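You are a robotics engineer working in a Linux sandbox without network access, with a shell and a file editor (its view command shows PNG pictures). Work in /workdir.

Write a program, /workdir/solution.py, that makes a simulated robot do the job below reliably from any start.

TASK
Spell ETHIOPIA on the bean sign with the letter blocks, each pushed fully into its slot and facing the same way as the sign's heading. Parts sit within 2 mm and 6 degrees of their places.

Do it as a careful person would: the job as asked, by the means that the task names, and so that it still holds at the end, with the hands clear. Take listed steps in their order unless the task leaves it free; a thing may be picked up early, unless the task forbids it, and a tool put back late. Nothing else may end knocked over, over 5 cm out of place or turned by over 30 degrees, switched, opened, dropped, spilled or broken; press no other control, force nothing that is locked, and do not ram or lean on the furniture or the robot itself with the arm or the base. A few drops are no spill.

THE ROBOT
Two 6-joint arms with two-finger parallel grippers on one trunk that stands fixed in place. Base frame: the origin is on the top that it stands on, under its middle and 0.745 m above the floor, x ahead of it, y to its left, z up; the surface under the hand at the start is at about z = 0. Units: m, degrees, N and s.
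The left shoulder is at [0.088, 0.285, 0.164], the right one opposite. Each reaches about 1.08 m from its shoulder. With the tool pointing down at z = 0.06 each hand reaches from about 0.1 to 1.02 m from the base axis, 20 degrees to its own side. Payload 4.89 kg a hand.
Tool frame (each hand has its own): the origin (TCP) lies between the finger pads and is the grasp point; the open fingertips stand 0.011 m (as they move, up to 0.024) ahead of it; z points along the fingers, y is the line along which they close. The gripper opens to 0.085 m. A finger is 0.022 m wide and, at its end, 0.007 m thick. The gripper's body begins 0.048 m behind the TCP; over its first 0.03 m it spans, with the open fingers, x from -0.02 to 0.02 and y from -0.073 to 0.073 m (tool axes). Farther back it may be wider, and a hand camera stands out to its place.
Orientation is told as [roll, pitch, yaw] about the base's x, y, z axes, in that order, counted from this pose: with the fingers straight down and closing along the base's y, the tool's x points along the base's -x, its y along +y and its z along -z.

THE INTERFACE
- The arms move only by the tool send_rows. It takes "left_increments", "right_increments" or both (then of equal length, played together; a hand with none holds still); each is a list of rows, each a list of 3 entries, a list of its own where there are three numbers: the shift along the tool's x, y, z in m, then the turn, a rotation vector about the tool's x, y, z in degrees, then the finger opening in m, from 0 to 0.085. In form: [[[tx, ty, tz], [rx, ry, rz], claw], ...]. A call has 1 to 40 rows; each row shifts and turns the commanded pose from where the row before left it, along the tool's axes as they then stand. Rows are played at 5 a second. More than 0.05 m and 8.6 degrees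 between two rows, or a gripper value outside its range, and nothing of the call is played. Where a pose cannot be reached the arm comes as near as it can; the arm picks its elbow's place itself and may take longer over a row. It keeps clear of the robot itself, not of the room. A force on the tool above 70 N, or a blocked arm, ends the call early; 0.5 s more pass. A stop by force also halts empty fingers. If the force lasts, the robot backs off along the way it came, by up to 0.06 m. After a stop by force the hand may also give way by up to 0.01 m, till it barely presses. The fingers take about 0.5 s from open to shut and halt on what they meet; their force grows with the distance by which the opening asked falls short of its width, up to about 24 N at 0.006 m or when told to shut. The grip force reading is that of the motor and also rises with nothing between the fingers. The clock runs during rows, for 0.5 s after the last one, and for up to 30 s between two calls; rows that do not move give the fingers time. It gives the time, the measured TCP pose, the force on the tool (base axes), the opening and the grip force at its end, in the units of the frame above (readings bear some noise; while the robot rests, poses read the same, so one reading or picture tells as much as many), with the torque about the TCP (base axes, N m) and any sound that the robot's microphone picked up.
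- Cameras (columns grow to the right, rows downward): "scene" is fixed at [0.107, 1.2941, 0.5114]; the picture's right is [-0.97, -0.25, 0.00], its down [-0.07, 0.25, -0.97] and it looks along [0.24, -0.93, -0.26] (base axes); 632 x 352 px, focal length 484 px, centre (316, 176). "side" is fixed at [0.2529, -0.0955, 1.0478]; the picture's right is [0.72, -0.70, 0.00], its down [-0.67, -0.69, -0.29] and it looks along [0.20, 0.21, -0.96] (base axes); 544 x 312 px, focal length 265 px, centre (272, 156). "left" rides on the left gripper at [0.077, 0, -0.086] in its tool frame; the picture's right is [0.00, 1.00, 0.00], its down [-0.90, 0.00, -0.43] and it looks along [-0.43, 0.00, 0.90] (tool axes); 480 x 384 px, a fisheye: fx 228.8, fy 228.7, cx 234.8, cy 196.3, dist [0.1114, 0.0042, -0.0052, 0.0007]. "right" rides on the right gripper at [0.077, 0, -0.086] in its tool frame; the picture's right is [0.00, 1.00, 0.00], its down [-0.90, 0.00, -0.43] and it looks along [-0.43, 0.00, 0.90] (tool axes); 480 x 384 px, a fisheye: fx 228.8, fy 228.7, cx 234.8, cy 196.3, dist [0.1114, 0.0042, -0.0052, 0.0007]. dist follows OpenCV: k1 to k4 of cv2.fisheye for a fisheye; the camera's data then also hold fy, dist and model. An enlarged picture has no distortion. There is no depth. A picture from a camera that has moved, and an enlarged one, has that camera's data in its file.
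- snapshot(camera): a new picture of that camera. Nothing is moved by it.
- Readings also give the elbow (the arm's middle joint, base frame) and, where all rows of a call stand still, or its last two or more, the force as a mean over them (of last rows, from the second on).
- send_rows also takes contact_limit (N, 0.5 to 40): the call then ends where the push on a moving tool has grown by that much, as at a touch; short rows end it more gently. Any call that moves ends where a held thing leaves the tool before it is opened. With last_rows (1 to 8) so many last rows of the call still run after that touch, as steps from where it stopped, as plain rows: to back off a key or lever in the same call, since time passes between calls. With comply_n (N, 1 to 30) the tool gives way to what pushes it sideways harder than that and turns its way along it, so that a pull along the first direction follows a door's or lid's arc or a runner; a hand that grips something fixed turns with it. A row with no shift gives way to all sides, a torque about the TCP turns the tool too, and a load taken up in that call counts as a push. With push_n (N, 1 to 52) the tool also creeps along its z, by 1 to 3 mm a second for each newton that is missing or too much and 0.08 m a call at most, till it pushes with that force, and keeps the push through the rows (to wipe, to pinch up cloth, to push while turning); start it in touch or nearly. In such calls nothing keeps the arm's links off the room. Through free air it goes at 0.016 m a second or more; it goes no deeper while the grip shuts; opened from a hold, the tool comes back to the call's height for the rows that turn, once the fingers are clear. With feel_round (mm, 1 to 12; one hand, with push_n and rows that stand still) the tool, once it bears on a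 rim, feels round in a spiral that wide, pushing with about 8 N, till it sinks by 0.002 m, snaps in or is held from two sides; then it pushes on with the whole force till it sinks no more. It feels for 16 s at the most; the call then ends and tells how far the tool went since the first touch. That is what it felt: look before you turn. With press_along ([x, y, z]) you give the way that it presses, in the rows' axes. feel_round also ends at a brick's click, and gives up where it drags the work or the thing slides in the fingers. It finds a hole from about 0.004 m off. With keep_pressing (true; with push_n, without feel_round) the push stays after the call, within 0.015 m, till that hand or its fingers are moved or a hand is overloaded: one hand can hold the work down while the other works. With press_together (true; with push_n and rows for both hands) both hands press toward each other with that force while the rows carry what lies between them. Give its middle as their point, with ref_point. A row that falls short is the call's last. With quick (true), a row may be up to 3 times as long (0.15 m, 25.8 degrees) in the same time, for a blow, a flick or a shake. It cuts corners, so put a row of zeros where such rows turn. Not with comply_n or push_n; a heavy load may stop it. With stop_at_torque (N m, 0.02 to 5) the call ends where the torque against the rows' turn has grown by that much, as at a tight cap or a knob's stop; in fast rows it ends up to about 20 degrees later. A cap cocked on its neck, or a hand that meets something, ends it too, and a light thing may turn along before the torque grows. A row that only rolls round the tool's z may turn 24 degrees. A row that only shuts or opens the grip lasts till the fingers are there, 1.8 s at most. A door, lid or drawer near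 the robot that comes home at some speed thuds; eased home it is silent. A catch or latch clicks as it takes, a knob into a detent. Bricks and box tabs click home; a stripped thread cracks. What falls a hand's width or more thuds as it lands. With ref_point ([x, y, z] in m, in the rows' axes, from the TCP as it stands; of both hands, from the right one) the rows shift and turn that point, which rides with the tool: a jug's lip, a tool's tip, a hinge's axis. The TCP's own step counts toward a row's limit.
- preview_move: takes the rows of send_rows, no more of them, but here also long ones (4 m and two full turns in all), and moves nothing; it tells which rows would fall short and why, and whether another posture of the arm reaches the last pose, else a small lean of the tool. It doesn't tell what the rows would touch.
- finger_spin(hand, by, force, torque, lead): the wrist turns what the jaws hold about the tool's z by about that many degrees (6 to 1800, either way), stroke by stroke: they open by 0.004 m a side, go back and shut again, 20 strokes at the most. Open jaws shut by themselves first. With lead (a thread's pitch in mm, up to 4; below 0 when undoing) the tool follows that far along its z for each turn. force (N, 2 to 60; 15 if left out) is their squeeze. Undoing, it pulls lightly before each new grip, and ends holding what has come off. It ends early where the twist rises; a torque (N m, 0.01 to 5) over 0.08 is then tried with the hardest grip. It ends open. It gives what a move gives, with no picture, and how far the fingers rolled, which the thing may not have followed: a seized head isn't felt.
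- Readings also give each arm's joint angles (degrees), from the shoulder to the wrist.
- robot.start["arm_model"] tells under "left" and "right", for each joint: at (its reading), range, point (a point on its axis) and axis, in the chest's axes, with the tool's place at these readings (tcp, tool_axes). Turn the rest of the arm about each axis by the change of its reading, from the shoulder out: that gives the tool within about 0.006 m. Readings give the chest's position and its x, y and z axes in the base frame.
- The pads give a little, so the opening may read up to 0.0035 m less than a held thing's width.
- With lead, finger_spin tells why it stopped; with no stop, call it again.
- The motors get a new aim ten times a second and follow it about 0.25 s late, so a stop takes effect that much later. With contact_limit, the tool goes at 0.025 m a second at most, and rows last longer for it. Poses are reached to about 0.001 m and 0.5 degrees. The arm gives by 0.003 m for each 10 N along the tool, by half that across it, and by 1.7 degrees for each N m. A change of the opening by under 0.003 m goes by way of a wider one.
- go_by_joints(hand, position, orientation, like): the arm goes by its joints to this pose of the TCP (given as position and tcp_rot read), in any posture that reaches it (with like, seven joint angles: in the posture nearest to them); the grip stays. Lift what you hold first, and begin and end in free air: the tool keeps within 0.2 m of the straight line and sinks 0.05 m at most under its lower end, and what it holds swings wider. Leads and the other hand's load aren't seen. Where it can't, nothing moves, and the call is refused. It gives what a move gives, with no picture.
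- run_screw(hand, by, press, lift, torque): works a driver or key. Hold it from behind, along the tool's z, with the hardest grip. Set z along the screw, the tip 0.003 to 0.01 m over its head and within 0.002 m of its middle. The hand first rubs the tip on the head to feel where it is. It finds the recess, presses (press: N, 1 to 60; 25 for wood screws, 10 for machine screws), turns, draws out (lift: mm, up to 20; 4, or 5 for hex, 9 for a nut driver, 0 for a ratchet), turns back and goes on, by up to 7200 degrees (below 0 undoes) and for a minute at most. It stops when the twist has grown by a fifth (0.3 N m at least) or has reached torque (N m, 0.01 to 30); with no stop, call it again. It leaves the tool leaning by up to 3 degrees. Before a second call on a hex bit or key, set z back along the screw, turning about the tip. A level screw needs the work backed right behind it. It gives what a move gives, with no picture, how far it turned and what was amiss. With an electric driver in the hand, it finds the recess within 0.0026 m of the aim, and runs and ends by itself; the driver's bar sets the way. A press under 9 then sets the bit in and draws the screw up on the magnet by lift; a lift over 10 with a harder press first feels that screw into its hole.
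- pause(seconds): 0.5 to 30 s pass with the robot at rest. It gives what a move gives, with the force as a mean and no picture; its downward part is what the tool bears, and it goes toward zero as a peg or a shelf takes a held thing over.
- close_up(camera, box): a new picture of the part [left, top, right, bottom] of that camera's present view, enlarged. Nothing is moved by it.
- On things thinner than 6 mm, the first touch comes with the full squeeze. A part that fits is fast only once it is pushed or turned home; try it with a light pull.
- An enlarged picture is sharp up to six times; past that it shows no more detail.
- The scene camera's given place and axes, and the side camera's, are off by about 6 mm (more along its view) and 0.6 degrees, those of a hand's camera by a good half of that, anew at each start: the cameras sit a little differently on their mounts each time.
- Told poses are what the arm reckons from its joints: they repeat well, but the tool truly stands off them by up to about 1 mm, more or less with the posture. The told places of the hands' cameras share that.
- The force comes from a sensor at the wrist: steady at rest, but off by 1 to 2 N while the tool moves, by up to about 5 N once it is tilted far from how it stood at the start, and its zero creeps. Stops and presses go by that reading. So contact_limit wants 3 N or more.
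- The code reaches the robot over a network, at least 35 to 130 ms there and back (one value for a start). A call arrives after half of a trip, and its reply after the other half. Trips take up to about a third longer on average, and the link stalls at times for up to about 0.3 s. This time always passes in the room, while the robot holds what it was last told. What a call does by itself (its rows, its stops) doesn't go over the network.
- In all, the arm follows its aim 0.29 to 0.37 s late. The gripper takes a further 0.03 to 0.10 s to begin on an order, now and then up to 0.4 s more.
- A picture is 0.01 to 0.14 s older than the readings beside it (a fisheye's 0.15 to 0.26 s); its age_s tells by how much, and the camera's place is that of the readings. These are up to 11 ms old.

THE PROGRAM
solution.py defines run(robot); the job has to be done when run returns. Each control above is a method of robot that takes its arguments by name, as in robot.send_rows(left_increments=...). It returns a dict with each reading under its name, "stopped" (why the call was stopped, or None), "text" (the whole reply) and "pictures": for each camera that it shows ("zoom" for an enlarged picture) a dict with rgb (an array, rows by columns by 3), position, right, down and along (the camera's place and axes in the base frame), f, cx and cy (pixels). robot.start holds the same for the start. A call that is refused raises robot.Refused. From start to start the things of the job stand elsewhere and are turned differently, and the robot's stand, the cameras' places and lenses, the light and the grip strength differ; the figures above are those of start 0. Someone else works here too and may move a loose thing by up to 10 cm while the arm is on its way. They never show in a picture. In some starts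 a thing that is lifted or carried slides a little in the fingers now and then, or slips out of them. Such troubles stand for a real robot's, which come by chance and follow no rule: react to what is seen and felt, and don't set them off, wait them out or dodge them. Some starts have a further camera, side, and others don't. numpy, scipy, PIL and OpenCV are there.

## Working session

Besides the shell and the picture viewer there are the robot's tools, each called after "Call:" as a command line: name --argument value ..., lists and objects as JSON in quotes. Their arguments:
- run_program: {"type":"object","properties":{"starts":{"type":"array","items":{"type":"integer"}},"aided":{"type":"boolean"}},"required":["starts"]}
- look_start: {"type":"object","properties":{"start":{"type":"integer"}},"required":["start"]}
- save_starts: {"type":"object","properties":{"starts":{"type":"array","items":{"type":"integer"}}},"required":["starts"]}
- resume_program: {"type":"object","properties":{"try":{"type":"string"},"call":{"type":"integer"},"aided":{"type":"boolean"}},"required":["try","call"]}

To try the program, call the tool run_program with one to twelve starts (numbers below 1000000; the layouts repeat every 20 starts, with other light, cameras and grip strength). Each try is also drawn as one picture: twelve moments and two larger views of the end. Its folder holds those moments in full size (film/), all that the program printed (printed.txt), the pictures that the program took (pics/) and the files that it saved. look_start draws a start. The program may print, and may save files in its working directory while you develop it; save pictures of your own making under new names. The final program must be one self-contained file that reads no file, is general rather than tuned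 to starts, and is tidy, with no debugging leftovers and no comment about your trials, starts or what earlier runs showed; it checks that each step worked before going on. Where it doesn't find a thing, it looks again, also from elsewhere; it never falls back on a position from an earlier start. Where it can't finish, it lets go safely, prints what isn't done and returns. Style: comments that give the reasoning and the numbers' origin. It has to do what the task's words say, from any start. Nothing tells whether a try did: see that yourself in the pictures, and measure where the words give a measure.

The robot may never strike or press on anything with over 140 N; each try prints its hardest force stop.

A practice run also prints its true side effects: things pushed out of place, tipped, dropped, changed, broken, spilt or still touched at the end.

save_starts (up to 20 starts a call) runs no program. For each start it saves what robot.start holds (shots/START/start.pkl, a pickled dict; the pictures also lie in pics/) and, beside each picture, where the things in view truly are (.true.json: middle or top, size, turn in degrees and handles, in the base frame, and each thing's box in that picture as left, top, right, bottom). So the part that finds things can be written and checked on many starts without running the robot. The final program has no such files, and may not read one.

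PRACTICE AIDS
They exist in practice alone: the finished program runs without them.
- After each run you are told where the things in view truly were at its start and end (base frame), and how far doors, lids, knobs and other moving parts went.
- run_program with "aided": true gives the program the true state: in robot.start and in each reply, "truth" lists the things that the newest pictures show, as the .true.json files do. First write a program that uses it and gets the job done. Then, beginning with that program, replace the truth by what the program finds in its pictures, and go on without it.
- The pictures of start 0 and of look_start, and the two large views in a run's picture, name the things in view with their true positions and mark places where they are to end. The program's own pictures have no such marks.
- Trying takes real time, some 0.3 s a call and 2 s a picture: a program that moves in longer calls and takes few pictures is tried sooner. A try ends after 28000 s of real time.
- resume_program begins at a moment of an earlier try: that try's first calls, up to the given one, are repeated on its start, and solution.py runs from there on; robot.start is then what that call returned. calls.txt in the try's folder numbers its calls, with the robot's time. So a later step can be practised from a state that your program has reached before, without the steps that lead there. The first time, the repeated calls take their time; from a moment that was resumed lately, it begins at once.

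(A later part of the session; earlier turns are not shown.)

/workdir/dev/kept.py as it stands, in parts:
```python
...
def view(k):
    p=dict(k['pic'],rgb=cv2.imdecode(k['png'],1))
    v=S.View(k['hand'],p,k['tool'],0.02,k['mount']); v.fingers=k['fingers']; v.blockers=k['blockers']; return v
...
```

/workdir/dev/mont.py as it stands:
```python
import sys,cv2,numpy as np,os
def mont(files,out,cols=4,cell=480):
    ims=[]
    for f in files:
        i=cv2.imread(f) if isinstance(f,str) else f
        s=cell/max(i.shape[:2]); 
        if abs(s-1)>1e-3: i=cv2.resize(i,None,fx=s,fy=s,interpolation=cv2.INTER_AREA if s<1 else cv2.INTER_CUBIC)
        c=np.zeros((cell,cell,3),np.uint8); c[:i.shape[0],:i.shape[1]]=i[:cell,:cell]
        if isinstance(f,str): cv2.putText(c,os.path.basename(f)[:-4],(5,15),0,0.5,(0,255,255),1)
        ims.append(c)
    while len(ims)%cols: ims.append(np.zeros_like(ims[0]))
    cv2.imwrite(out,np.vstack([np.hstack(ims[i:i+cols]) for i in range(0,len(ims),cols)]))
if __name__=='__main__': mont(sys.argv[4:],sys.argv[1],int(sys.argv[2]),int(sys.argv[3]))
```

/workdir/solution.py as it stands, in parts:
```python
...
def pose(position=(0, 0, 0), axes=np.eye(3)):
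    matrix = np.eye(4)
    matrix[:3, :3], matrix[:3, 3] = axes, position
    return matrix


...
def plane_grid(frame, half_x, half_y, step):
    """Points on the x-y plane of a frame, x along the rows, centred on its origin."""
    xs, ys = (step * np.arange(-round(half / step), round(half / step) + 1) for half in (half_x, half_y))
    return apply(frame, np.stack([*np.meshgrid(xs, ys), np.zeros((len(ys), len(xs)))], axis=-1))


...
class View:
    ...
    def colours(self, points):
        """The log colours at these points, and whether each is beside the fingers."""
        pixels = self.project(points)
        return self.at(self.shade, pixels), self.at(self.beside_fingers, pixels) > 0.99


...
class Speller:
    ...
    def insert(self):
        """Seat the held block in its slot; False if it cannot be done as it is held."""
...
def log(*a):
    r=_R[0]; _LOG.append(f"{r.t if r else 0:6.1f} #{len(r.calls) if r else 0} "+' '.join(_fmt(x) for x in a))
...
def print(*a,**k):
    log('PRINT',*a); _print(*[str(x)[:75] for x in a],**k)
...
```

Call:
run_program --starts '[19,21,4,2,25,8,13,16]' --aided true

```text
start 19: the program ran to its end; ended at 416 s after 256 calls; force stops 0; side effects: none; picture: runs/011_start19/film.png
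truly, at the start (base frame, m): letter e block middle [0.525, 0.306, 0.008], turned 68.0 degrees; letter t block middle [0.517, 0.405, 0.008], turned 127.0 degrees; letter h block middle [0.408, 0.451, 0.029], turned 118.0 degrees; letter i block middle [0.473, 0.109, 0.029], turned -168.0 degrees; letter o block middle [0.454, 0.266, 0.041], turned -162.0 degrees; letter p block middle [0.346, 0.302, 0.041], turned 63.0 degrees; letter i block middle [0.509, -0.043, 0.008], turned 83.0 degrees; letter a block middle [0.474, 0.449, 0.029], turned -85.0 degrees; letter n block middle [0.405, 0.148, 0.045], turned -90.0 degrees; letter c block middle [0.405, -0.036, 0.045], turned -90.0 degrees; bean sign middle [0.275, 0.125, 0.035], turned -90.0 degrees; green parts board middle [0.335, 0.125, 0.014], turned -90.0 degrees; letter l block middle [0.405, -0.128, 0.045], turned -90.0 degrees; letter k block middle [0.405, 0.286, 0.045], turned -90.0 degrees
truly, at the end (base frame, m): letter e block middle [0.275, 0.276, 0.074], turned -90.0 degrees; letter t block middle [0.275, 0.233, 0.074], turned -90.0 degrees; letter h block middle [0.275, 0.189, 0.074], turned -90.0 degrees; letter i block middle [0.276, 0.146, 0.074], turned -90.0 degrees; letter o block middle [0.276, 0.103, 0.074], turned -90.0 degrees; letter p block middle [0.275, 0.06, 0.074], turned -90.0 degrees; letter i block middle [0.275, 0.018, 0.074], turned -90.0 degrees; letter a block middle [0.275, -0.025, 0.074], turned -90.0 degrees
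ETHIOPIA is spelt and has been read back from the sign.
real 640 cpu 22

start 21: the program ran to its end; ended at 400 s after 251 calls; force stops 0; side effects: none; picture: runs/011_start21/film.png
truly, at the start (base frame, m): letter e block middle [0.444, -0.076, 0.041], turned -116.0 degrees; letter t block middle [0.473, 0.068, 0.029], turned -11.0 degrees; letter h block middle [0.408, 0.322, 0.029], turned 50.0 degrees; letter i block middle [0.349, -0.182, 0.041], turned -63.0 degrees; letter o block middle [0.49, -0.196, 0.029], turned 127.0 degrees; letter p block middle [0.343, 0.192, 0.041], turned 48.0 degrees; letter i block middle [0.496, -0.236, 0.008], turned -67.0 degrees; letter a block middle [0.496, 0.213, 0.029], turned -99.0 degrees; letter l block middle [0.405, -0.278, 0.045], turned -90.0 degrees; letter k block middle [0.405, 0.136, 0.045], turned -90.0 degrees; letter c block middle [0.405, -0.186, 0.045], turned -90.0 degrees; letter n block middle [0.405, -0.002, 0.045], turned -90.0 degrees; green parts board middle [0.335, -0.025, 0.014], turned -90.0 degrees
truly, at the end (base frame, m): letter e block middle [0.275, 0.125, 0.074], turned -90.0 degrees; letter t block middle [0.276, 0.082, 0.074], turned -90.0 degrees; letter h block middle [0.275, 0.039, 0.074], turned -90.0 degrees; letter i block middle [0.276, -0.004, 0.074], turned -90.0 degrees; letter o block middle [0.275, -0.047, 0.074], turned -90.0 degrees; letter p block middle [0.275, -0.09, 0.074], turned -90.0 degrees; letter i block middle [0.275, -0.133, 0.074], turned -90.0 degrees; letter a block middle [0.276, -0.175, 0.074], turned -90.0 degrees
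Looking again: the left fingers are 0 mm apart, not 16
ETHIOPIA is spelt and has been read back from the sign.
real 596 cpu 29

start 4: the program ran to its end; ended at 423 s after 260 calls; force stops 0; side effects: none; picture: runs/011_start4/film.png
truly, at the start (base frame, m): letter e block middle [0.264, 0.211, 0.041], turned 32.0 degrees; letter t block middle [0.353, -0.168, 0.041], turned -85.0 degrees; letter h block middle [0.388, 0.194, 0.008], turned 167.0 degrees; letter i block middle [0.425, -0.078, 0.018], turned -172.0 degrees; letter o block middle [0.271, 0.282, 0.041], turned -70.0 degrees; letter p block middle [0.275, 0.419, 0.008], turned -161.0 degrees; letter i block middle [0.251, 0.057, 0.041], turned 105.0 degrees; letter a block middle [0.369, 0.377, 0.029], turned -8.0 degrees; letter n block middle [0.305, 0.098, 0.045], turned -90.0 degrees; letter c block middle [0.305, -0.086, 0.045], turned -90.0 degrees; letter l block middle [0.305, -0.178, 0.045], turned -90.0 degrees; green parts board middle [0.235, 0.075, 0.014], turned -90.0 degrees; letter k block middle [0.305, 0.236, 0.045], turned -90.0 degrees; bean sign middle [0.175, 0.075, 0.035], turned -90.0 degrees
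truly, at the end (base frame, m): letter e block middle [0.175, 0.225, 0.074], turned -90.0 degrees; letter t block middle [0.175, 0.182, 0.074], turned -90.0 degrees; letter h block middle [0.175, 0.14, 0.074], turned -90.0 degrees; letter i block middle [0.175, -0.032, 0.074], turned -90.0 degrees; letter o block middle [0.176, 0.053, 0.074], turned -90.0 degrees; letter p block middle [0.175, 0.01, 0.074], turned -90.0 degrees; letter i block middle [0.175, 0.096, 0.074], turned -90.0 degrees; letter a block middle [0.175, -0.076, 0.074], turned -90.0 degrees
ETHIOPIA is spelt and has been read back from the sign.
real 647 cpu 22

start 2: the program ran to its end; ended at 353 s after 218 calls; force stops 0; side effects: none; picture: runs/011_start2/film.png
truly, at the start (base frame, m): letter e block middle [0.407, 0.247, 0.041], turned -52.0 degrees; letter t block middle [0.391, 0.068, 0.041], turned -88.0 degrees; letter h block middle [0.398, -0.109, 0.041], turned -65.0 degrees; letter i block middle [0.405, 0.178, 0.041], turned 45.0 degrees; letter o block middle [0.306, 0.147, 0.041], turned 3.0 degrees; letter p block middle [0.303, 0.009, 0.041], turned 36.0 degrees; letter i block middle [0.382, -0.248, 0.008], turned -135.0 degrees; letter a block middle [0.338, 0.395, 0.029], turned -99.0 degrees; letter l block middle [0.355, -0.178, 0.045], turned -90.0 degrees; letter c block middle [0.355, -0.086, 0.045], turned -90.0 degrees; letter k block middle [0.355, 0.236, 0.045], turned -90.0 degrees; letter n block middle [0.355, 0.098, 0.045], turned -90.0 degrees
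truly, at the end (base frame, m): letter e block middle [0.225, 0.225, 0.074], turned -90.0 degrees; letter t block middle [0.225, 0.182, 0.074], turned -90.0 degrees; letter h block middle [0.225, 0.139, 0.074], turned -90.0 degrees; letter i block middle [0.225, 0.096, 0.074], turned -90.0 degrees; letter o block middle [0.225, 0.054, 0.074], turned -90.0 degrees; letter p block middle [0.225, 0.01, 0.074], turned -90.0 degrees; letter i block middle [0.225, -0.032, 0.074], turned -90.0 degrees; letter a block middle [0.225, -0.075, 0.074], turned -90.0 degrees
ETHIOPIA is spelt and has been read back from the sign.
real 530 cpu 20

start 25: the program ran to its end; ended at 347 s after 205 calls; force stops 0; side effects: none; picture: runs/011_start25/film.png
truly, at the start (base frame, m): letter e block middle [0.268, 0.226, 0.041], turned -175.0 degrees; letter t block middle [0.259, 0.18, 0.041], turned 103.0 degrees; letter h block middle [0.261, 0.269, 0.041], turned 138.0 degrees; letter i block middle [0.352, -0.068, 0.041], turned -144.0 degrees; letter o block middle [0.39, -0.132, 0.029], turned 131.0 degrees; letter p block middle [0.254, -0.011, 0.041], turned -65.0 degrees; letter i block middle [0.345, 0.045, 0.041], turned 76.0 degrees; letter a block middle [0.38, 0.276, 0.029], turned -106.0 degrees; letter c block middle [0.305, -0.136, 0.045], turned -90.0 degrees; letter l block middle [0.305, -0.228, 0.045], turned -90.0 degrees; letter n block middle [0.305, 0.048, 0.045], turned -90.0 degrees; green parts board middle [0.235, 0.025, 0.014], turned -90.0 degrees; letter k block middle [0.305, 0.186, 0.045], turned -90.0 degrees
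truly, at the end (base frame, m): letter e block middle [0.175, 0.175, 0.074], turned -90.0 degrees; letter t block middle [0.175, 0.132, 0.074], turned -90.0 degrees; letter h block middle [0.175, 0.089, 0.074], turned -90.0 degrees; letter i block middle [0.175, 0.046, 0.074], turned -90.0 degrees; letter o block middle [0.175, 0.004, 0.074], turned -90.0 degrees; letter p block middle [0.175, -0.04, 0.074], turned -90.0 degrees; letter i block middle [0.175, -0.083, 0.074], turned -90.0 degrees; letter a block middle [0.175, -0.126, 0.074], turned -90.0 degrees
ETHIOPIA is spelt and has been read back from the sign.
real 502 cpu 25

start 8: the program ran to its end; ended at 1001 s after 585 calls; force stops 0; side effects: none; picture: runs/011_start8/film.png
truly, at the start (base frame, m): letter e block middle [0.298, 0.165, 0.041], turned 35.0 degrees; letter t block middle [0.191, -0.051, 0.041], turned -141.0 degrees; letter h block middle [0.208, 0.102, 0.041], turned -152.0 degrees; letter i block middle [0.217, -0.143, 0.041], turned -54.0 degrees; letter o block middle [0.347, 0.139, 0.029], turned 88.0 degrees; letter p block middle [0.171, 0.303, 0.008], turned -151.0 degrees; letter i block middle [0.341, -0.22, 0.029], turned -63.0 degrees; letter a block middle [0.209, 0.187, 0.041], turned -66.0 degrees; letter c block middle [0.255, -0.186, 0.045], turned -90.0 degrees; letter l block middle [0.255, -0.278, 0.045], turned -90.0 degrees; letter k block middle [0.255, 0.136, 0.045], turned -90.0 degrees; letter n block middle [0.255, -0.002, 0.045], turned -90.0 degrees
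truly, at the end (base frame, m): letter e block middle [0.125, 0.125, 0.074], turned -90.0 degrees; letter t block middle [0.125, 0.082, 0.074], turned -90.0 degrees; letter h block middle [0.208, 0.102, 0.041], turned -152.0 degrees; letter i block middle [0.125, -0.133, 0.074], turned -90.0 degrees; letter o block middle [0.347, 0.139, 0.029], turned 88.0 degrees; letter p block middle [0.171, 0.303, 0.008], turned -151.0 degrees; letter i block middle [0.375, -0.001, 0.029], turned 0.0 degrees; letter a block middle [0.125, -0.176, 0.074], turned -90.0 degrees; letter n block middle [0.255, -0.002, 0.045], turned -90.0 degrees; letter k block middle [0.255, 0.136, 0.045], turned -90.0 degrees; green parts board middle [0.185, -0.025, 0.014], turned -90.0 degrees; letter c block middle [0.255, -0.186, 0.045], turned -90.0 degrees; bean sign middle [0.125, -0.025, 0.035], turned -90.0 degrees; letter l block middle [0.255, -0.278, 0.045], turned -90.0 degrees
Looking again: stopped in row 6 (left hand): the held thing left the tool; the commanded p
DEV CAP
real 1287 cpu 96

start 13: the program ran to its end; ended at 396 s after 234 calls; force stops 0; side effects: none; picture: runs/011_start13/film.png
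truly, at the start (base frame, m): letter e block middle [0.355, 0.111, 0.041], turned 29.0 degrees; letter t block middle [0.308, 0.202, 0.041], turned 17.0 degrees; letter h block middle [0.517, 0.099, 0.018], turned -135.0 degrees; letter i block middle [0.35, -0.157, 0.041], turned 63.0 degrees; letter o block middle [0.49, 0.127, 0.029], turned 161.0 degrees; letter p block middle [0.463, 0.311, 0.008], turned 177.0 degrees; letter i block middle [0.48, 0.013, 0.029], turned 56.0 degrees; letter a block middle [0.338, 0.05, 0.041], turned 115.0 degrees; letter c block middle [0.405, -0.186, 0.045], turned -90.0 degrees; letter l block middle [0.405, -0.278, 0.045], turned -90.0 degrees; letter n block middle [0.405, -0.002, 0.045], turned -90.0 degrees; letter k block middle [0.405, 0.136, 0.045], turned -90.0 degrees; green parts board middle [0.335, -0.025, 0.014], turned -90.0 degrees; bean sign middle [0.275, -0.025, 0.035], turned -90.0 degrees
truly, at the end (base frame, m): letter e block middle [0.276, 0.125, 0.074], turned -90.0 degrees; letter t block middle [0.276, 0.082, 0.074], turned -90.0 degrees; letter h block middle [0.276, 0.04, 0.074], turned -90.0 degrees; letter i block middle [0.276, -0.003, 0.074], turned -90.0 degrees; letter o block middle [0.276, -0.046, 0.074], turned -90.0 degrees; letter p block middle [0.275, -0.09, 0.074], turned -90.0 degrees; letter i block middle [0.276, -0.133, 0.074], turned -90.0 degrees; letter a block middle [0.276, -0.176, 0.074], turned -90.0 degrees
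ETHIOPIA is spelt and has been read back from the sign.
real 595 cpu 21

start 16: the program ran to its end; ended at 739 s after 395 calls; force stops 0; side effects: letter e1 is still touched; picture: runs/011_start16/film.png
truly, at the start (base frame, m): letter e block middle [0.343, 0.475, 0.008], turned 21.0 degrees; letter t block middle [0.444, 0.282, 0.029], turned 95.0 degrees; letter h block middle [0.433, 0.412, 0.029], turned -46.0 degrees; letter i block middle [0.407, 0.223, 0.041], turned 132.0 degrees; letter o block middle [0.469, -0.037, 0.018], turned 172.0 degrees; letter p block middle [0.279, 0.387, 0.041], turned 61.0 degrees; letter i block middle [0.291, -0.129, 0.041], turned 57.0 degrees; letter a block middle [0.444, 0.343, 0.029], turned 130.0 degrees; letter c block middle [0.355, -0.036, 0.045], turned -90.0 degrees; letter l block middle [0.355, -0.128, 0.045], turned -90.0 degrees; letter n block middle [0.355, 0.148, 0.045], turned -90.0 degrees; letter k block middle [0.355, 0.286, 0.045], turned -90.0 degrees; green parts board middle [0.285, 0.125, 0.014], turned -90.0 degrees; bean sign middle [0.225, 0.125, 0.035], turned -90.0 degrees
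truly, at the end (base frame, m): letter e block middle [0.27, 0.277, 0.16], turned -91.0 degrees; letter t block middle [0.225, 0.233, 0.074], turned -90.0 degrees; letter h block middle [0.433, 0.412, 0.029], turned -46.0 degrees; letter i block middle [0.225, 0.154, 0.079], turned -90.0 degrees; letter o block middle [0.226, 0.103, 0.074], turned -90.0 degrees; letter p block middle [0.225, 0.061, 0.074], turned -90.0 degrees; letter i block middle [0.225, 0.018, 0.074], turned -90.0 degrees; letter a block middle [0.225, -0.025, 0.074], turned -90.0 degrees; letter k block middle [0.355, 0.286, 0.045], turned -90.0 degrees; letter n block middle [0.355, 0.148, 0.045], turned -90.0 degrees; bean sign middle [0.225, 0.125, 0.035], turned -90.0 degrees; green parts board middle [0.285, 0.125, 0.014], turned -90.0 degrees; letter c block middle [0.355, -0.036, 0.045], turned -90.0 degrees; letter l block middle [0.355, -0.128, 0.045], turned -90.0 degrees
Looking again: the held block is not to be made out
Looking again: the held block is not to be made out
Looking again: the held block is not to be made out
Looking again: the held block is not to be made out
Looking again: the held block is not to be made out
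DEV CAP
real 1008 cpu 66
```

```bash
cd /workdir && cat runs/011_start8/dev.txt | cut -c1-170 | head -150
```

```text
  56.5 #34 SIGN [1.33 1.98 0.00] 0.0411 {'right': 24, 'left': 24}
  70.0 #36 PLAN I left 0.00 0 0.0160 0.0300 0.00
  75.6 #39 again I 0.64 [0.0008 0.24] 0.64 [0.0008 0.32]
  83.9 #45 held [0.78 0.53 0.50] 1.00 [0.0001 0.25]
  83.9 #46 slot [0.37 -0.10]
  89.9 #50 above [0.07 -0.07 0.38] (left hand): the force on the tool changed by as much
  91.6 #51 above [0.07 -0.27 0.18] None
  91.6 #51 above [0.07 -0.27 0.18] None
  94.6 #54 again I 0.64 [0.0001 0.12] 0.64 [0.0001 0.25]
  94.6 #54 PLAN A left 0.00 0 0.0160 0.0300 0.00
  99.3 #57 again A 0.66 [0.0005 0.38] 0.66 [0.0005 0.35]
 108.8 #63 held [0.76 0.49 0.34] 1.00 [0.0002 0.10]
 108.8 #64 slot [0.33 -0.07]
 114.8 #68 above [-0.0474 -0.38 0.13] (left hand): the force on the tool changed by as much
 116.5 #69 above [-0.15 -0.28 0.0307] None
 116.5 #69 above [-0.15 -0.28 0.0307] None
 119.6 #72 again A 0.61 [0.0003 0.0169] 0.61 [0.0003 0.14]
 119.6 #72 PLAN E left 0.00 0 0.0160 0.0300 0.00
 125.4 #75 again E 0.50 [0.0006 0.16] 0.50 [0.0006 0.13]
 135.9 #81 held [0.73 0.49 0.72] 1.00 [0.0047 0.93]
 135.9 #82 slot [0.09 -0.33]
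 141.4 #86 above [0.48 0.12 10.29] (left hand): the force on the tool changed by as much
 143.1 #87 above [-0.12 0.32 0.39] None
 143.1 #87 above [-0.12 0.32 0.39] None
 146.1 #90 again E 0.65 [0.0006 0.26] 0.65 [0.0006 0.23]
 146.1 #90 PLAN T left 0.0000 0 0.0160 0.0300 0.0000
 149.2 #92 again T 0.63 [0.0001 0.15] 0.63 [0.0001 0.19]
 157.9 #98 held [0.79 0.44 0.63] 1.00 [0.0015 0.15]
 157.9 #99 slot [0.28 -0.17]
 163.3 #103 above [0.51 -0.38 11.73] (left hand): the force on the tool changed by as much
 165.0 #104 above [0.51 -0.38 11.43] None
 168.9 #105 above [0.61 0.42 1.33] (left hand): it sank and bears again, or is held from
 171.4 #108 again T 0.62 [0.0010 0.31] 0.61 [0.0009 0.15]
 171.4 #108 PLAN I left 1.27 0 0.0360 0.05 0.00
 176.0 #110 again I 0.54 [0.0004 1.54] 0.54 [0.0004 1.93]
 191.8 #118 PLAN I left 1.27 0 0.0360 0.05 0.00
 194.8 #120 again I 0.48 [0.0019 0.19] 0.48 [0.0019 0.33]
 209.2 #128 PLAN I left 1.27 0 0.0360 0.05 0.00
 212.2 #130 again I 0.48 [0.0008 0.21] 0.48 [0.0008 0.21]
 226.6 #138 PLAN I left 1.27 0 0.0360 0.05 0.00
 229.5 #140 again I 0.48 [0.0006 0.0098] 0.48 [0.0006 0.08]
 244.0 #148 PLAN I left 1.27 0 0.0360 0.05 0.00
 246.9 #150 again I 0.48 [0.0008 0.0147] 0.48 [0.0008 0.08]
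 261.4 #158 PLAN I left 1.27 0 0.0360 0.05 0.00
 264.2 #160 again I 0.48 [0.0004 0.0050] 0.48 [0.0004 0.06]
 278.6 #168 PLAN I left 1.27 0 0.0360 0.05 0.00
 281.5 #170 again I 0.48 [0.0007 0.27] 0.48 [0.0007 0.22]
 295.9 #178 PLAN I left 1.27 0 0.0360 0.05 0.00
 298.6 #180 again I 0.48 [0.0012 0.24] 0.48 [0.0012 0.30]
 313.1 #188 PLAN I left 1.27 0 0.0360 0.05 0.00
 315.9 #190 again I 0.47 [0.0016 0.0444] 0.47 [0.0017 0.15]
 322.5 #194 STOPPED stopped in row 6 (left hand): the held thing left the tool; the commanded pose is now the measured one
 322.5 #194 PRINT Looking again: stopped in row 6 (left hand): the held thing left the tool; the commanded pose is now the measured one
 371.2 #224 SIGN [0.21 -0.39 0.00] 0.0460 {'left': 12, 'right': 13}
 371.2 #224 PLAN I right 1.27 0 0.0360 0.05 0.00
 385.5 #226 again I 0.54 [0.0007 0.54] 0.54 [0.0007 0.50]
 399.5 #234 PLAN I right 1.27 0 0.0360 0.05 0.00
 401.9 #236 again I 0.54 [0.0013 0.05] 0.54 [0.0013 0.0347]
 416.2 #244 PLAN I right 1.27 0 0.0360 0.05 0.00
 418.8 #246 again I 0.53 [0.0006 0.36] 0.53 [0.0006 0.40]
 433.2 #254 PLAN I right 1.27 0 0.0360 0.05 0.00
 435.6 #256 again I 0.53 [0.0004 0.27] 0.53 [0.0003 0.12]
 450.0 #264 PLAN I right 1.27 0 0.0360 0.05 0.00
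 452.5 #266 again I 0.53 [0.0010 0.30] 0.53 [0.0010 0.31]
 466.9 #274 PLAN I right 1.27 0 0.0360 0.05 0.00
 469.3 #276 again I 0.54 [0.0003 0.0107] 0.54 [0.0003 0.11]
 483.7 #284 PLAN I right 1.27 0 0.0360 0.05 0.00
 486.2 #286 again I 0.53 [0.0006 0.0042] 0.52 [0.0005 0.73]
 500.6 #294 PLAN I right 1.27 0 0.0360 0.05 0.00
 503.1 #296 again I 0.53 [0.0010 0.0413] 0.53 [0.0010 0.0252]
 517.7 #304 PLAN I right 1.27 0 0.0360 0.05 0.00
 520.3 #306 again I 0.54 [0.0005 0.0166] 0.54 [0.0004 0.06]
 534.5 #314 PLAN I right 1.27 0 0.0360 0.05 0.00
 537.1 #316 again I 0.54 [0.0005 0.0480] 0.54 [0.0005 0.08]
 551.5 #324 PLAN I right 1.27 0 0.0360 0.05 0.00
 554.2 #326 again I 0.53 [0.0008 0.30] 0.53 [0.0008 0.36]
 568.4 #334 PLAN I right 1.27 0 0.0360 0.05 0.00
 571.0 #336 again I 0.54 [0.0013 0.0338] 0.54 [0.0013 0.07]
 585.4 #344 PLAN I right 1.27 0 0.0360 0.05 0.00
 588.0 #346 again I 0.54 [0.0000 0.13] 0.54 [0.0001 0.0091]
 601.8 #354 PLAN I right 1.27 0 0.0360 0.05 0.00
 604.6 #356 again I 0.54 [0.0006 0.21] 0.54 [0.0006 0.23]
 619.0 #364 PLAN I right 1.27 0 0.0360 0.05 0.00
 621.9 #366 again I 0.54 [0.0004 0.0223] 0.54 [0.0004 0.0060]
 636.3 #374 PLAN I right 1.27 0 0.0360 0.05 0.00
 639.2 #376 again I 0.54 [0.0002 0.16] 0.54 [0.0002 0.22]
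 653.6 #384 PLAN I right 1.27 0 0.0360 0.05 0.00
 656.5 #386 again I 0.53 [0.0004 0.25] 0.53 [0.0004 0.26]
 670.8 #394 PLAN I right 1.27 0 0.0360 0.05 0.00
 673.8 #396 again I 0.54 [0.0002 0.24] 0.54 [0.0002 0.33]
 687.8 #404 PLAN I right 1.27 0 0.0360 0.05 0.00
 690.8 #406 again I 0.54 [0.0008 0.22] 0.54 [0.0008 0.22]
 705.2 #414 PLAN I right 1.27 0 0.0360 0.05 0.00
 708.1 #416 again I 0.54 [0.0005 0.35] 0.54 [0.0005 0.31]
 722.6 #424 PLAN I right 1.27 0 0.0360 0.05 0.00
 725.3 #426 again I 0.54 [0.0005 0.41] 0.54 [0.0005 0.55]
 739.8 #434 PLAN I right 1.27 0 0.0360 0.05 0.00
 742.8 #436 again I 0.54 [0.0002 0.06] 0.54 [0.0002 0.18]
 756.6 #444 PLAN I right 1.27 0 0.0360 0.05 0.00
 759.5 #446 again I 0.54 [0.0014 0.35] 0.54 [0.0014 0.51]
 773.9 #454 PLAN I right 1.27 0 0.0360 0.05 0.00
 776.8 #456 again I 0.54 [0.0006 0.0442] 0.54 [0.0006 0.11]
 791.2 #464 PLAN I right 1.27 0 0.0360 0.05 0.00
 794.0 #466 again I 0.54 [0.0007 0.28] 0.54 [0.0008 0.24]
 808.5 #474 PLAN I right 1.27 0 0.0360 0.05 0.00
 811.2 #476 again I 0.54 [0.0001 0.22] 0.54 [0.0002 0.32]
 825.7 #484 PLAN I right 1.27 0 0.0360 0.05 0.00
 828.6 #486 again I 0.53 [0.0002 0.18] 0.52 [0.0004 1.47]
 843.5 #494 PLAN I right 1.27 0 0.0360 0.05 0.00
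 846.3 #496 again I 0.54 [0.0005 0.32] 0.54 [0.0005 0.44]
 860.8 #504 PLAN I right 1.27 0 0.0360 0.05 0.00
 863.5 #506 again I 0.54 [0.0004 0.0278] 0.54 [0.0004 0.0060]
 877.4 #514 PLAN I right 1.27 0 0.0360 0.05 0.00
 880.1 #516 again I 0.53 [0.0002 0.40] 0.53 [0.0002 0.54]
 894.6 #524 PLAN I right 1.27 0 0.0360 0.05 0.00
 897.5 #526 again I 0.53 [0.0005 0.31] 0.52 [0.0006 0.45]
 912.0 #534 PLAN I right 1.27 0 0.0360 0.05 0.00
 915.1 #536 again I 0.54 [0.0008 0.0340] 0.54 [0.0008 0.0211]
 929.5 #544 PLAN I right 1.27 0 0.0360 0.05 0.00
 932.3 #546 again I 0.54 [0.0009 0.07] 0.54 [0.0009 0.0017]
 946.8 #554 PLAN I right 1.27 0 0.0360 0.05 0.00
 949.6 #556 again I 0.54 [0.0007 0.15] 0.54 [0.0007 0.14]
 964.1 #564 PLAN I right 1.27 0 0.0360 0.05 0.00
 966.9 #566 again I 0.54 [0.0002 0.29] 0.54 [0.0002 0.31]
 981.3 #574 PLAN I right 1.27 0 0.0360 0.05 0.00
 984.0 #576 again I 0.54 [0.0001 0.26] 0.54 [0.0001 0.25]
 997.8 #584 PLAN I right 1.27 0 0.0360 0.05 0.00
```

```bash
cd /workdir && cat runs/011_start16/dev.txt | cut -c1-170 | tail -70; python dev/t_slide2.py 'runs/011_*'
```

```text
 108.2 #57 again I 0.47 [0.0021 2.82] 0.46 [0.0019 3.23]
 108.2 #57 PLAN T left 0.00 0 0.0160 0.0300 0.00
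 115.7 #60 again T 0.57 [0.0005 0.97] 0.57 [0.0005 1.19]
 128.7 #66 held [0.66 0.62 0.71] 0.69 [0.00 0.00]
 128.7 #66 PRINT Looking again: the held block is not to be made out
 183.4 #97 SIGN [0.17 -0.27 0.00] 0.0350 {'left': 18, 'right': 19}
 200.4 #102 PLAN P right 0.00 0 0.0160 0.0300 0.00
 204.9 #105 again P 0.55 [0.0005 0.07] 0.55 [0.0005 0.17]
 216.4 #111 held [0.79 0.50 0.73] 1.00 [0.0003 0.21]
 216.4 #112 slot [0.19 0.29]
 222.9 #116 above [-0.16 -0.65 0.20] (right hand): the force on the tool changed by as muc
 224.6 #117 above [-0.16 -0.45 0.10] None
 224.6 #117 above [-0.16 -0.45 0.10] None
 227.7 #120 again P 0.66 [0.0003 0.0022] 0.66 [0.0003 0.08]
 234.1 #126 PLAN A right 0.00 0 0.0160 0.0300 0.00
 241.7 #129 again A 0.61 [0.0004 0.35] 0.61 [0.0004 0.47]
 254.9 #135 held [0.78 0.40 0.47] 1.00 [0.0004 0.42]
 254.9 #136 slot [-0.16 0.0098]
 261.1 #140 above [0.40 0.25 0.23] (right hand): the force on the tool changed by as muc
 262.9 #141 above [0.50 0.25 0.13] None
 262.9 #141 above [0.50 0.25 0.13] None
 265.9 #144 again A 0.65 [0.0005 0.24] 0.65 [0.0006 0.33]
 272.4 #150 PLAN T right 0.0000 0 0.0160 0.0300 0.0000
 276.8 #153 again T 0.52 [0.0002 0.85] 0.52 [0.0002 0.94]
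 286.9 #159 held [0.80 0.48 0.79] 1.00 [0.0001 0.29]
 286.9 #160 slot [0.31 0.26]
 293.0 #164 above [0.0016 0.17 0.56] (right hand): the force on the tool changed by as muc
 294.7 #165 above [-0.10 0.17 0.36] None
 294.7 #165 above [-0.10 0.17 0.36] None
 297.8 #168 again T 0.66 [0.0002 0.09] 0.66 [0.0002 0.0400]
 304.3 #174 PLAN I left 0.30 0 0.0160 0.0300 0.0000
 314.1 #178 again I 0.64 [0.0003 0.14] 0.64 [0.0004 0.26]
 325.6 #184 held [0.75 0.45 0.37] 0.51 [0.00 0.00]
 325.6 #184 PRINT Looking again: the held block is not to be made out
 382.3 #217 SIGN [0.0062 0.43 0.00] 0.0005 {'left': 7, 'right': 6}
 402.7 #225 PLAN I right 0.00 0 0.0160 0.0300 0.00
 407.0 #228 again I 0.52 [0.0001 1.67] 0.52 [0.0001 1.84]
 417.1 #234 held [0.78 0.53 0.61] 1.00 [0.0001 0.25]
 417.1 #235 slot [0.26 -0.39]
 423.3 #239 above [0.0158 -0.0038 0.0476] (right hand): the force on the tool changed by as muc
 425.1 #240 above [0.0158 0.10 0.0476] None
 425.1 #240 above [0.0158 0.10 0.0476] None
 428.2 #243 again I 0.62 [0.0008 0.21] 0.62 [0.0008 0.19]
 433.6 #248 PLAN O right 3.00 3 0.0160 0.0300 0.00
 439.7 #251 again O 0.55 [0.0003 0.77] 0.55 [0.0003 0.93]
 450.4 #257 held [0.56 0.73 0.46 0.48 0.72] 0.86 [0.0001 0.31]
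 454.3 #259 held [0.60 0.73 0.54 0.43 0.75] 0.86 [0.0002 0.19]
 472.1 #267 held [0.73 0.50 0.60] 0.50 [0.00 0.00]
 472.1 #267 PRINT Looking again: the held block is not to be made out
 526.6 #298 SIGN [-0.0181 -0.0490 0.00] 0.0121 {'left': 8, 'right': 5}
 541.4 #303 PLAN O right 0.00 0 0.0160 0.0300 0.00
 545.9 #306 again O 0.54 [0.0004 0.99] 0.54 [0.0003 1.05]
 555.9 #312 held [0.80 0.45 0.72] 1.00 [0.0002 0.29]
 555.9 #313 slot [0.54 -0.38]
 562.4 #317 above [0.0397 -0.16 0.15] (right hand): the force on the tool changed by as muc
 564.2 #318 above [0.0397 -0.06 0.05] None
 564.2 #318 above [0.0397 -0.06 0.05] None
 567.3 #321 again O 0.65 [0.0002 0.15] 0.65 [0.0003 0.11]
 573.8 #327 PLAN E left 4.52 3 0.0360 0.05 0.00
 586.4 #331 again E 0.52 [0.0005 0.77] 0.52 [0.0005 0.91]
 599.5 #337 held [0.74 0.52 0.64 0.78] 1.00 [0.0005 0.63]
 605.7 #339 held [0.71 0.60 0.61 0.77] 0.73 [0.00 0.00]
 605.7 #339 PRINT Looking again: the held block is not to be made out
 676.3 #371 SIGN [-0.32 0.21 0.00] 0.15 {'left': 4, 'right': 2}
 693.0 #376 PLAN E right 4.22 3 0.0360 0.05 0.00
 703.4 #379 again E 0.58 [0.0001 0.84] 0.58 [0.0002 0.83]
 719.0 #385 held [0.80 0.54 0.35 0.81] 1.00 [0.0003 0.66]
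 722.8 #387 held [0.80 0.55 0.30 0.79] 1.00 [0.0001 0.37]
 738.4 #395 held [0.71 0.60 0.75] 0.63 [0.00 0.00]
 738.4 #395 PRINT Looking again: the held block is not to be made out
runs/011_start13 holds 10
   
runs/011_start16 holds 13
   
runs/011_start19 holds 11
   
runs/011_start2 holds 9
   115:l w16 d=[-0. -0.  3.] g=[-0. -0.  1.] tilt 1->1 toolturn 0
   168:l w36 d=[-1. -0.  3.] g=[-0. -0.  1.] tilt 90->98 toolturn 0
   180:r w16 d=[2. 1. 8.] g=[-0.  0.  1.] tilt 52->4 toolturn 100
runs/011_start21 holds 10
   48:l w16 d=[-0.  0.  4.] g=[ 0. -0.  1.] tilt 0->0 toolturn 1
   79:l w16 d=[ 0. -0.  3.] g=[-0. -0.  1.] tilt 1->0 toolturn 138
   119:l w16 d=[0. 0. 2.] g=[0. 0. 1.] tilt 0->0 toolturn 0
   150:l LOST at z=0.20
   191:r w16 d=[0. 1. 3.] g=[-0.  0.  1.] tilt 0->0 toolturn 0
runs/011_start25 holds 8
   
runs/011_start4 holds 12
   44:l w16 d=[-0.  0.  4.] g=[-0. -0.  1.] tilt 0->0 toolturn 0
   98:l w16 d=[-0. -1.  5.] g=[ 0. -0.  1.] tilt 0->1 toolturn 0
runs/011_start8 holds 49
   80:l w16 d=[1. 1. 4.] g=[-0. -0.  1.] tilt 0->0 toolturn 126
   96:l w16 d=[-0.  1.  2.] g=[-0. -0.  1.] tilt 1->1 toolturn 0
   194:l LOST at z=0.19
   311:r w36 d=[ 0. -0.  5.] g=[-0. -0.  1.] tilt 0->0 toolturn 0
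   331:r w36 d=[ 0. -1.  6.] g=[0. 0. 1.] tilt 0->0 toolturn 1
   341:r w36 d=[ 0. -0.  3.] g=[-0. -0.  1.] tilt 0->0 toolturn 0
   390:r w36 d=[0. 1. 3.] g=[ 0. -0.  1.] tilt 0->0 toolturn 0
```

```bash
cd /workdir && python dev/kept.py runs/011_start16 66 184 267 339 395 257; cat dev/fake.py; cat dev/base.py | head -60
```

```text
"""A kinematic stand-in for the robot, to check routes without the simulator."""
import pickle, numpy as np, sys
sys.path.insert(0,'/workdir'); sys.path.insert(0,'/workdir/dev')
import solution as S, kin0
from scipy.spatial.transform import Rotation as Rot
class Fake:
    def __init__(s,n):
        s.start=pickle.load(open(f'/workdir/shots/{n}/start.pkl','rb')); s.start['truth']=kin0.truth(n); s.st=dict(s.start)
        s.T={h:S.pose(s.st[h+'_position'],kin0.R_of(s.st[h+'_tcp_rot'])) for h in S.HANDS}
    def send_rows(s,**k):
        for h in S.HANDS:
            for t,r,w in k.get(h+'_increments',[]):
                assert np.linalg.norm(t)<=0.05 and np.linalg.norm(r)<=8.6,(t,r)
                s.T[h]=s.T[h]@S.pose(t,Rot.from_rotvec(r,degrees=True).as_matrix()); s.st['t']+=0.2
            s.st[h+'_position']=s.T[h][:3,3].tolist(); s.st[h+'_tcp_rot']=Rot.from_matrix(s.T[h][:3,:3]@kin0.DOWN).as_euler('xyz',degrees=True).tolist()
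            s.st[h+'_joint angles']=np.insert(S.inverse(h,s.T[h]),2,0).tolist()
        s.st['t']+=0.6
        return dict(s.st)
    def snapshot(s,camera): return s.start
if __name__=='__main__':
    import os; os.chdir('/tmp')
    for n in range(20): print('--',n); S.run(Fake(n))
import time, pickle
import numpy as np, cv2
from scipy.spatial.transform import Rotation as Rot
DOWN=np.diag([-1.,1.,-1.]); Z=np.array([0,0,1.])
def R_of(rpy): return Rot.from_euler('xyz',rpy,degrees=True).as_matrix()@DOWN
def down(y): return R_of([0,0,y])
def fk(hand,q):
    a=np.radians(q); r=np.array([np.cos(a[0]),np.sin(a[0]),0]); l=np.array([-r[1],r[0],0])
    d=lambda t: np.sin(t)*r+np.cos(t)*Z
    base=np.array([0.06,-0.42,0.164]); sh=base+0.138*l; up=sh+0.425*d(a[1]); el=up-0.131*l
    w1=el+0.392*d(a[1]+a[2]); w2=w1+0.127*l; ph=a[1]+a[2]-a[3]; e=d(ph+np.pi/2); w3=w2+0.1*e
    z=np.cos(a[4])*l+np.sin(a[4])*d(ph+np.pi); x=-e*np.cos(a[5])-np.cross(z,e)*np.sin(a[5])
    tcp=w3+0.242*z
    M=np.array([1,1 if hand=='right' else -1,1])
    x=x*M; z=z*M
    return tcp*M,np.c_[x,np.cross(z,x),z],np.array([base,sh,up,el,w1,w2,w3])*M
def ik(hand,p,R):
    M=np.array([1,1 if hand=='right' else -1,1]); x=R[:,0]*M; z=R[:,2]*M
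    w=np.array(p)*M-0.242*z-[0.06,-0.42,0.164]
    j1=np.arctan2(w[1],w[0])-np.arcsin(0.134/np.hypot(*w[:2])); r=np.array([np.cos(j1),np.sin(j1),0]); l=np.array([-r[1],r[0],0])
    j6=np.arccos(z@l); ph=np.arctan2(-z@r,-z[2]); e=np.cos(ph)*r-np.sin(ph)*Z; w=w-0.1*e
    a,b=0.425,0.392; u,h=w@r,w[2]; j4=np.arccos((u*u+h*h-a*a-b*b)/(2*a*b)); j2=np.arctan2(u,h)-np.arctan2(b*np.sin(j4),a+b*np.cos(j4))
    return np.degrees([j1,j2,j4,j2+j4-ph,j6,np.arctan2(-x@np.cross(z,e),-x@e)])
def frame(z,x):
    z=np.array(z,float); z/=np.linalg.norm(z); x=np.array(x,float); x-=z*(x@z); x/=np.linalg.norm(x); return np.c_[x,np.cross(z,x),z]
class Bot:
    def __init__(s,robot):
        s.r=robot; s.last=robot.start; s.grip={h:s.last[h+'_gripper_width'] if s.last[h+'_gripper_width']<0.085 else 0.085 for h in ['left','right']}; s.log=[]
        s.cmd={h:s.pose(h) for h in ['left','right']}
    def pose(s,h): return np.array(s.last[h+'_position']),R_of(s.last[h+'_tcp_rot'])
    def play(s,h,poses,still=0,**k):
        p0,R0=s.cmd[h]; rows=[]
        for p,R in poses:
            rows.append([(R0.T@(p-p0)).tolist(),Rot.from_matrix(R0.T@R).as_rotvec(degrees=True).tolist(),s.grip[h]]); p0,R0=p,R
        rows+=[[[0,0,0],[0,0,0],s.grip[h]]]*still
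        for i in range(0,len(rows),40):
            s.last=s.r.send_rows(**{h+'_increments':rows[i:i+40]},**k)
            if s.last['stopped']: break
        s.cmd[h]=(p0,R0); pp,RR=s.pose(h)
        print(h,np.round(p0,4),'err',np.round((pp-p0)*1000,1),np.round(np.degrees(Rot.from_matrix(RR.T@R0).magnitude()),2),'t',s.last['t'],s.last['stopped'],'F',s.last[h+'_ft_force'],'T',s.last[h+'_wrist_torque'],'w',s.last[h+'_gripper_width'],s.last[h+'_grasp_force'],{k:v for k,v in s.last.items() if not k.startswith(('left_','right_','chest','truth','pictures','text','t','stopped'))})
        if s.last['stopped']: s.cmd[h]=s.pose(h)
    def joint(s,h,p,R,still=0):
        q0=ik(h,*s.cmd[h]); q1=ik(h,p,R); n=1
        while True:
            P=[fk(h,q)[:2] for q in np.linspace(q0,q1,n+1)]
            if all(np.linalg.norm(a[0]-b[0])<0.048 and Rot.from_matrix(a[1].T@b[1]).magnitude()<np.radians(8.4) for a,b in zip(P,P[1:])): break
            n+=1
        s.play(h,P[1:],still)
    def line(s,h,p,step=0.02,still=0,**k):
        p0,R=s.cmd[h]; n=int(max(1,np.ceil(np.linalg.norm(p-p0)/step)))
        s.play(h,[(x,R) for x in np.linspace(p0,p,n+1)[1:]],still,**k)
    def fingers(s,h,w,n=1): s.grip[h]=w; s.play(h,[],n)
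    def snap(s,c):
        r=s.r.snapshot(camera=c); s.log.append((c,r['pictures'][c],s.last)); return r['pictures'][c]
    def zoom(s,c,box):
        r=s.r.close_up(camera=c,box=[int(b) for b in box]); p=r['pictures']['zoom']; s.log.append((c+'z',p,s.last)); return p
    def truth(s,name):
        print([(t['centre'],t['yaw'],t['tilt']) for t in s.last['truth'] if name in t['name']])
```

View /tmp/m.png

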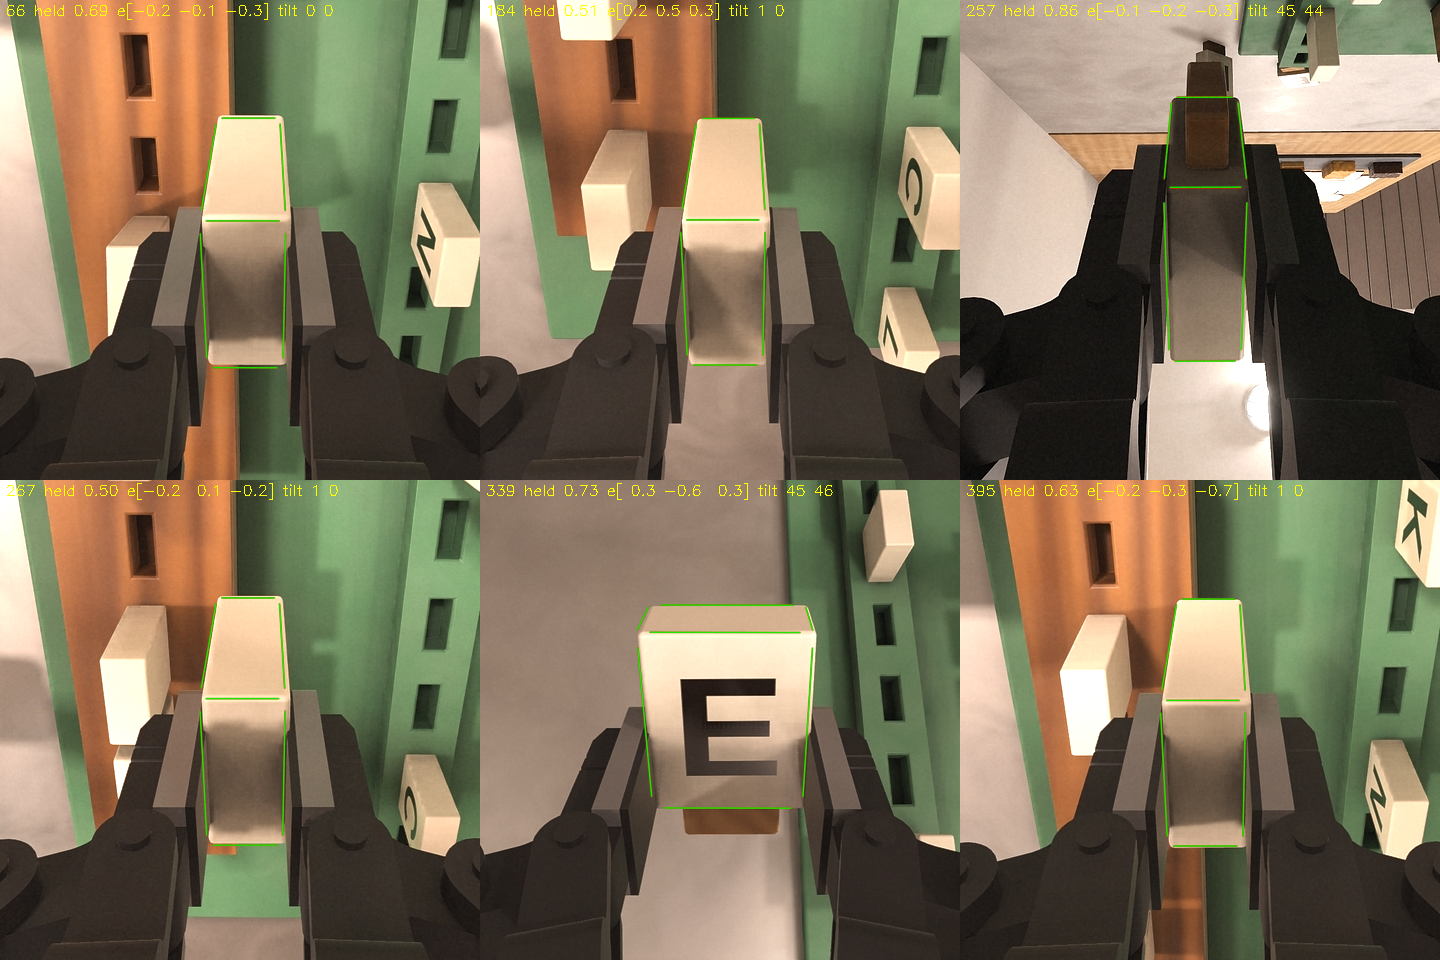

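```bash
cd /workdir && cat > dev/surv.py <<'EOF'
import sys,pickle,numpy as np,cv2,glob
sys.path.insert(0,'/workdir'); sys.path.insert(0,'/workdir/dev')
import solution as S
from kept import view
def load(d): return pickle.load(open(d+'/surveys.pkl','rb'))
EOF
cat > /tmp/t_wb.py <<'EOF'
import sys; sys.path.insert(0,'/workdir/dev')
from surv import *
from PIL import Image
for d in sorted(glob.glob('/workdir/runs/011_*')):
    s=load(d)[0]; vs=[view(k) for k in s['views']]
    for h in S.HANDS:
        g=S.plane_grid(s['stand']@S.pose([0,0.26,-S.SIGN_TOP]),0.3,0.06,0.01)
        c=np.vstack([cc[f] for v in vs if v.hand==h for cc,f in [v.colours(g)]])
        g2=S.plane_grid(s['stand']@S.pose([0,0.07,0.012-S.SIGN_TOP]),0.25,0.02,0.01)
        c2=np.vstack([cc[f] for v in vs if v.hand==h for cc,f in [v.colours(g2)]])
        f=sorted(glob.glob(d+f'/pics/000_{h}.png'))
        out=''
        if f:
            im=np.array(Image.open(f[0]).convert('RGB')).astype(float); m=(im.min(-1)>50)&(im.max(-1)<245)
            l=np.log(im[m]+12); out=np.median(l-l[:,1:2],0).round(2)[[0,2]], m.mean().round(2)
        print(d[-8:],h,'table',np.median(c-c[:,1:2],0).round(2)[[0,2]],np.exp(np.median(c[:,1])).round(),'board',np.median(c2-c2[:,1:2],0).round(2)[[0,2]],'start',out)
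for n in range(20):
    st=pickle.load(open(f'/workdir/shots/{n}/start.pkl','rb')); o=[]
    for h in S.HANDS:
        im=st['pictures'][h]['rgb'].astype(float); m=(im.min(-1)>50)&(im.max(-1)<245)
        l=np.log(im[m]+12); o+=[np.median(l-l[:,1:2],0).round(2)[[0,2]], m.mean().round(2)]
    print(n,*o)
EOF
python /tmp/t_wb.py; ls runs/011_start16/pics | head
```

```text
_start13 right table [ 0.08 -0.11] 103.0 board [-0.18 -0.26] start (array([ 0.08, -0.12]), np.float64(0.63))
_start13 left table [ 0.08 -0.12] 92.0 board [-0.2  -0.27] start (array([ 0.07, -0.11]), np.float64(0.75))
_start16 right table [ 0.1  -0.09] 131.0 board [-0.19 -0.27] start (array([ 0.11, -0.1 ]), np.float64(0.81))
_start16 left table [ 0.14 -0.12] 122.0 board [-0.17 -0.3 ] start (array([ 0.14, -0.11]), np.float64(0.72))
_start19 right table [ 0.07 -0.05] 108.0 board [-0.22 -0.22] start (array([ 0.08, -0.05]), np.float64(0.65))
_start19 left table [ 0.05 -0.03] 103.0 board [-0.26 -0.2 ] start (array([ 0.05, -0.03]), np.float64(0.77))
1_start2 right table [ 0.06 -0.06] 123.0 board [-0.22 -0.22] start (array([ 0.06, -0.06]), np.float64(0.7))
1_start2 left table [ 0.08 -0.09] 96.0 board [-0.22 -0.25] start (array([ 0.08, -0.08]), np.float64(0.77))
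_start21 right table [ 0.08 -0.09] 126.0 board [-0.21 -0.25] start (array([ 0.08, -0.09]), np.float64(0.72))
_start21 left table [ 0.05 -0.08] 110.0 board [-0.25 -0.25] start (array([ 0.05, -0.07]), np.float64(0.74))
_start25 right table [ 0.11 -0.06] 126.0 board [-0.18 -0.23] start (array([ 0.11, -0.06]), np.float64(0.73))
_start25 left table [ 0.11 -0.06] 114.0 board [-0.18 -0.23] start (array([ 0.11, -0.05]), np.float64(0.83))
1_start4 right table [ 0.01 -0.06] 132.0 board [-0.27 -0.23] start (array([ 0.02, -0.07]), np.float64(0.78))
1_start4 left table [ 0.05 -0.08] 120.0 board [-0.25 -0.25] start (array([ 0.05, -0.07]), np.float64(0.8))
1_start8 right table [ 0.1  -0.06] 131.0 board [-0.17 -0.22] start (array([ 0.1 , -0.06]), np.float64(0.8))
1_start8 left table [ 0.09 -0.06] 109.0 board [-0.18 -0.21] start (array([ 0.09, -0.04]), np.float64(0.79))
0 [ 0.02 -0.03] 0.67 [ 0.04 -0.03] 0.79
1 [ 0.06 -0.02] 0.77 [ 0.06 -0.02] 0.72
2 [ 0.06 -0.06] 0.7 [ 0.08 -0.08] 0.77
3 [ 0.11 -0.09] 0.77 [ 0.14 -0.1 ] 0.8
4 [ 0.02 -0.07] 0.78 [ 0.05 -0.07] 0.8
5 [ 0.07 -0.08] 0.69 [ 0.07 -0.07] 0.78
6 [ 0.09 -0.11] 0.8 [ 0.03 -0.06] 0.78
7 [ 0.04 -0.02] 0.67 [ 0.06 -0.01] 0.79
8 [ 0.1  -0.06] 0.8 [ 0.09 -0.04] 0.79
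9 [ 0.09 -0.08] 0.68 [ 0.04 -0.03] 0.73
10 [ 0.08 -0.07] 0.65 [ 0.07 -0.05] 0.72
11 [ 0.09 -0.07] 0.66 [ 0.07 -0.06] 0.81
12 [ 0.08 -0.06] 0.78 [ 0.08 -0.05] 0.74
13 [ 0.08 -0.12] 0.63 [ 0.07 -0.11] 0.75
14 [ 0.04 -0.01] 0.76 [0.01 0.03] 0.77
15 [ 0.11 -0.12] 0.74 [ 0.04 -0.09] 0.74
16 [ 0.11 -0.1 ] 0.81 [ 0.14 -0.11] 0.72
17 [ 0.08 -0.06] 0.74 [ 0.07 -0.05] 0.78
18 [ 0.01 -0.01] 0.75 [ 0.07 -0.04] 0.74
19 [ 0.08 -0.05] 0.65 [ 0.05 -0.03] 0.77
000_left.json
000_left.png
000_right.json
000_right.png
000_scene.json
000_scene.png
000_side.json
000_side.png
006_right.json
006_right.png
```

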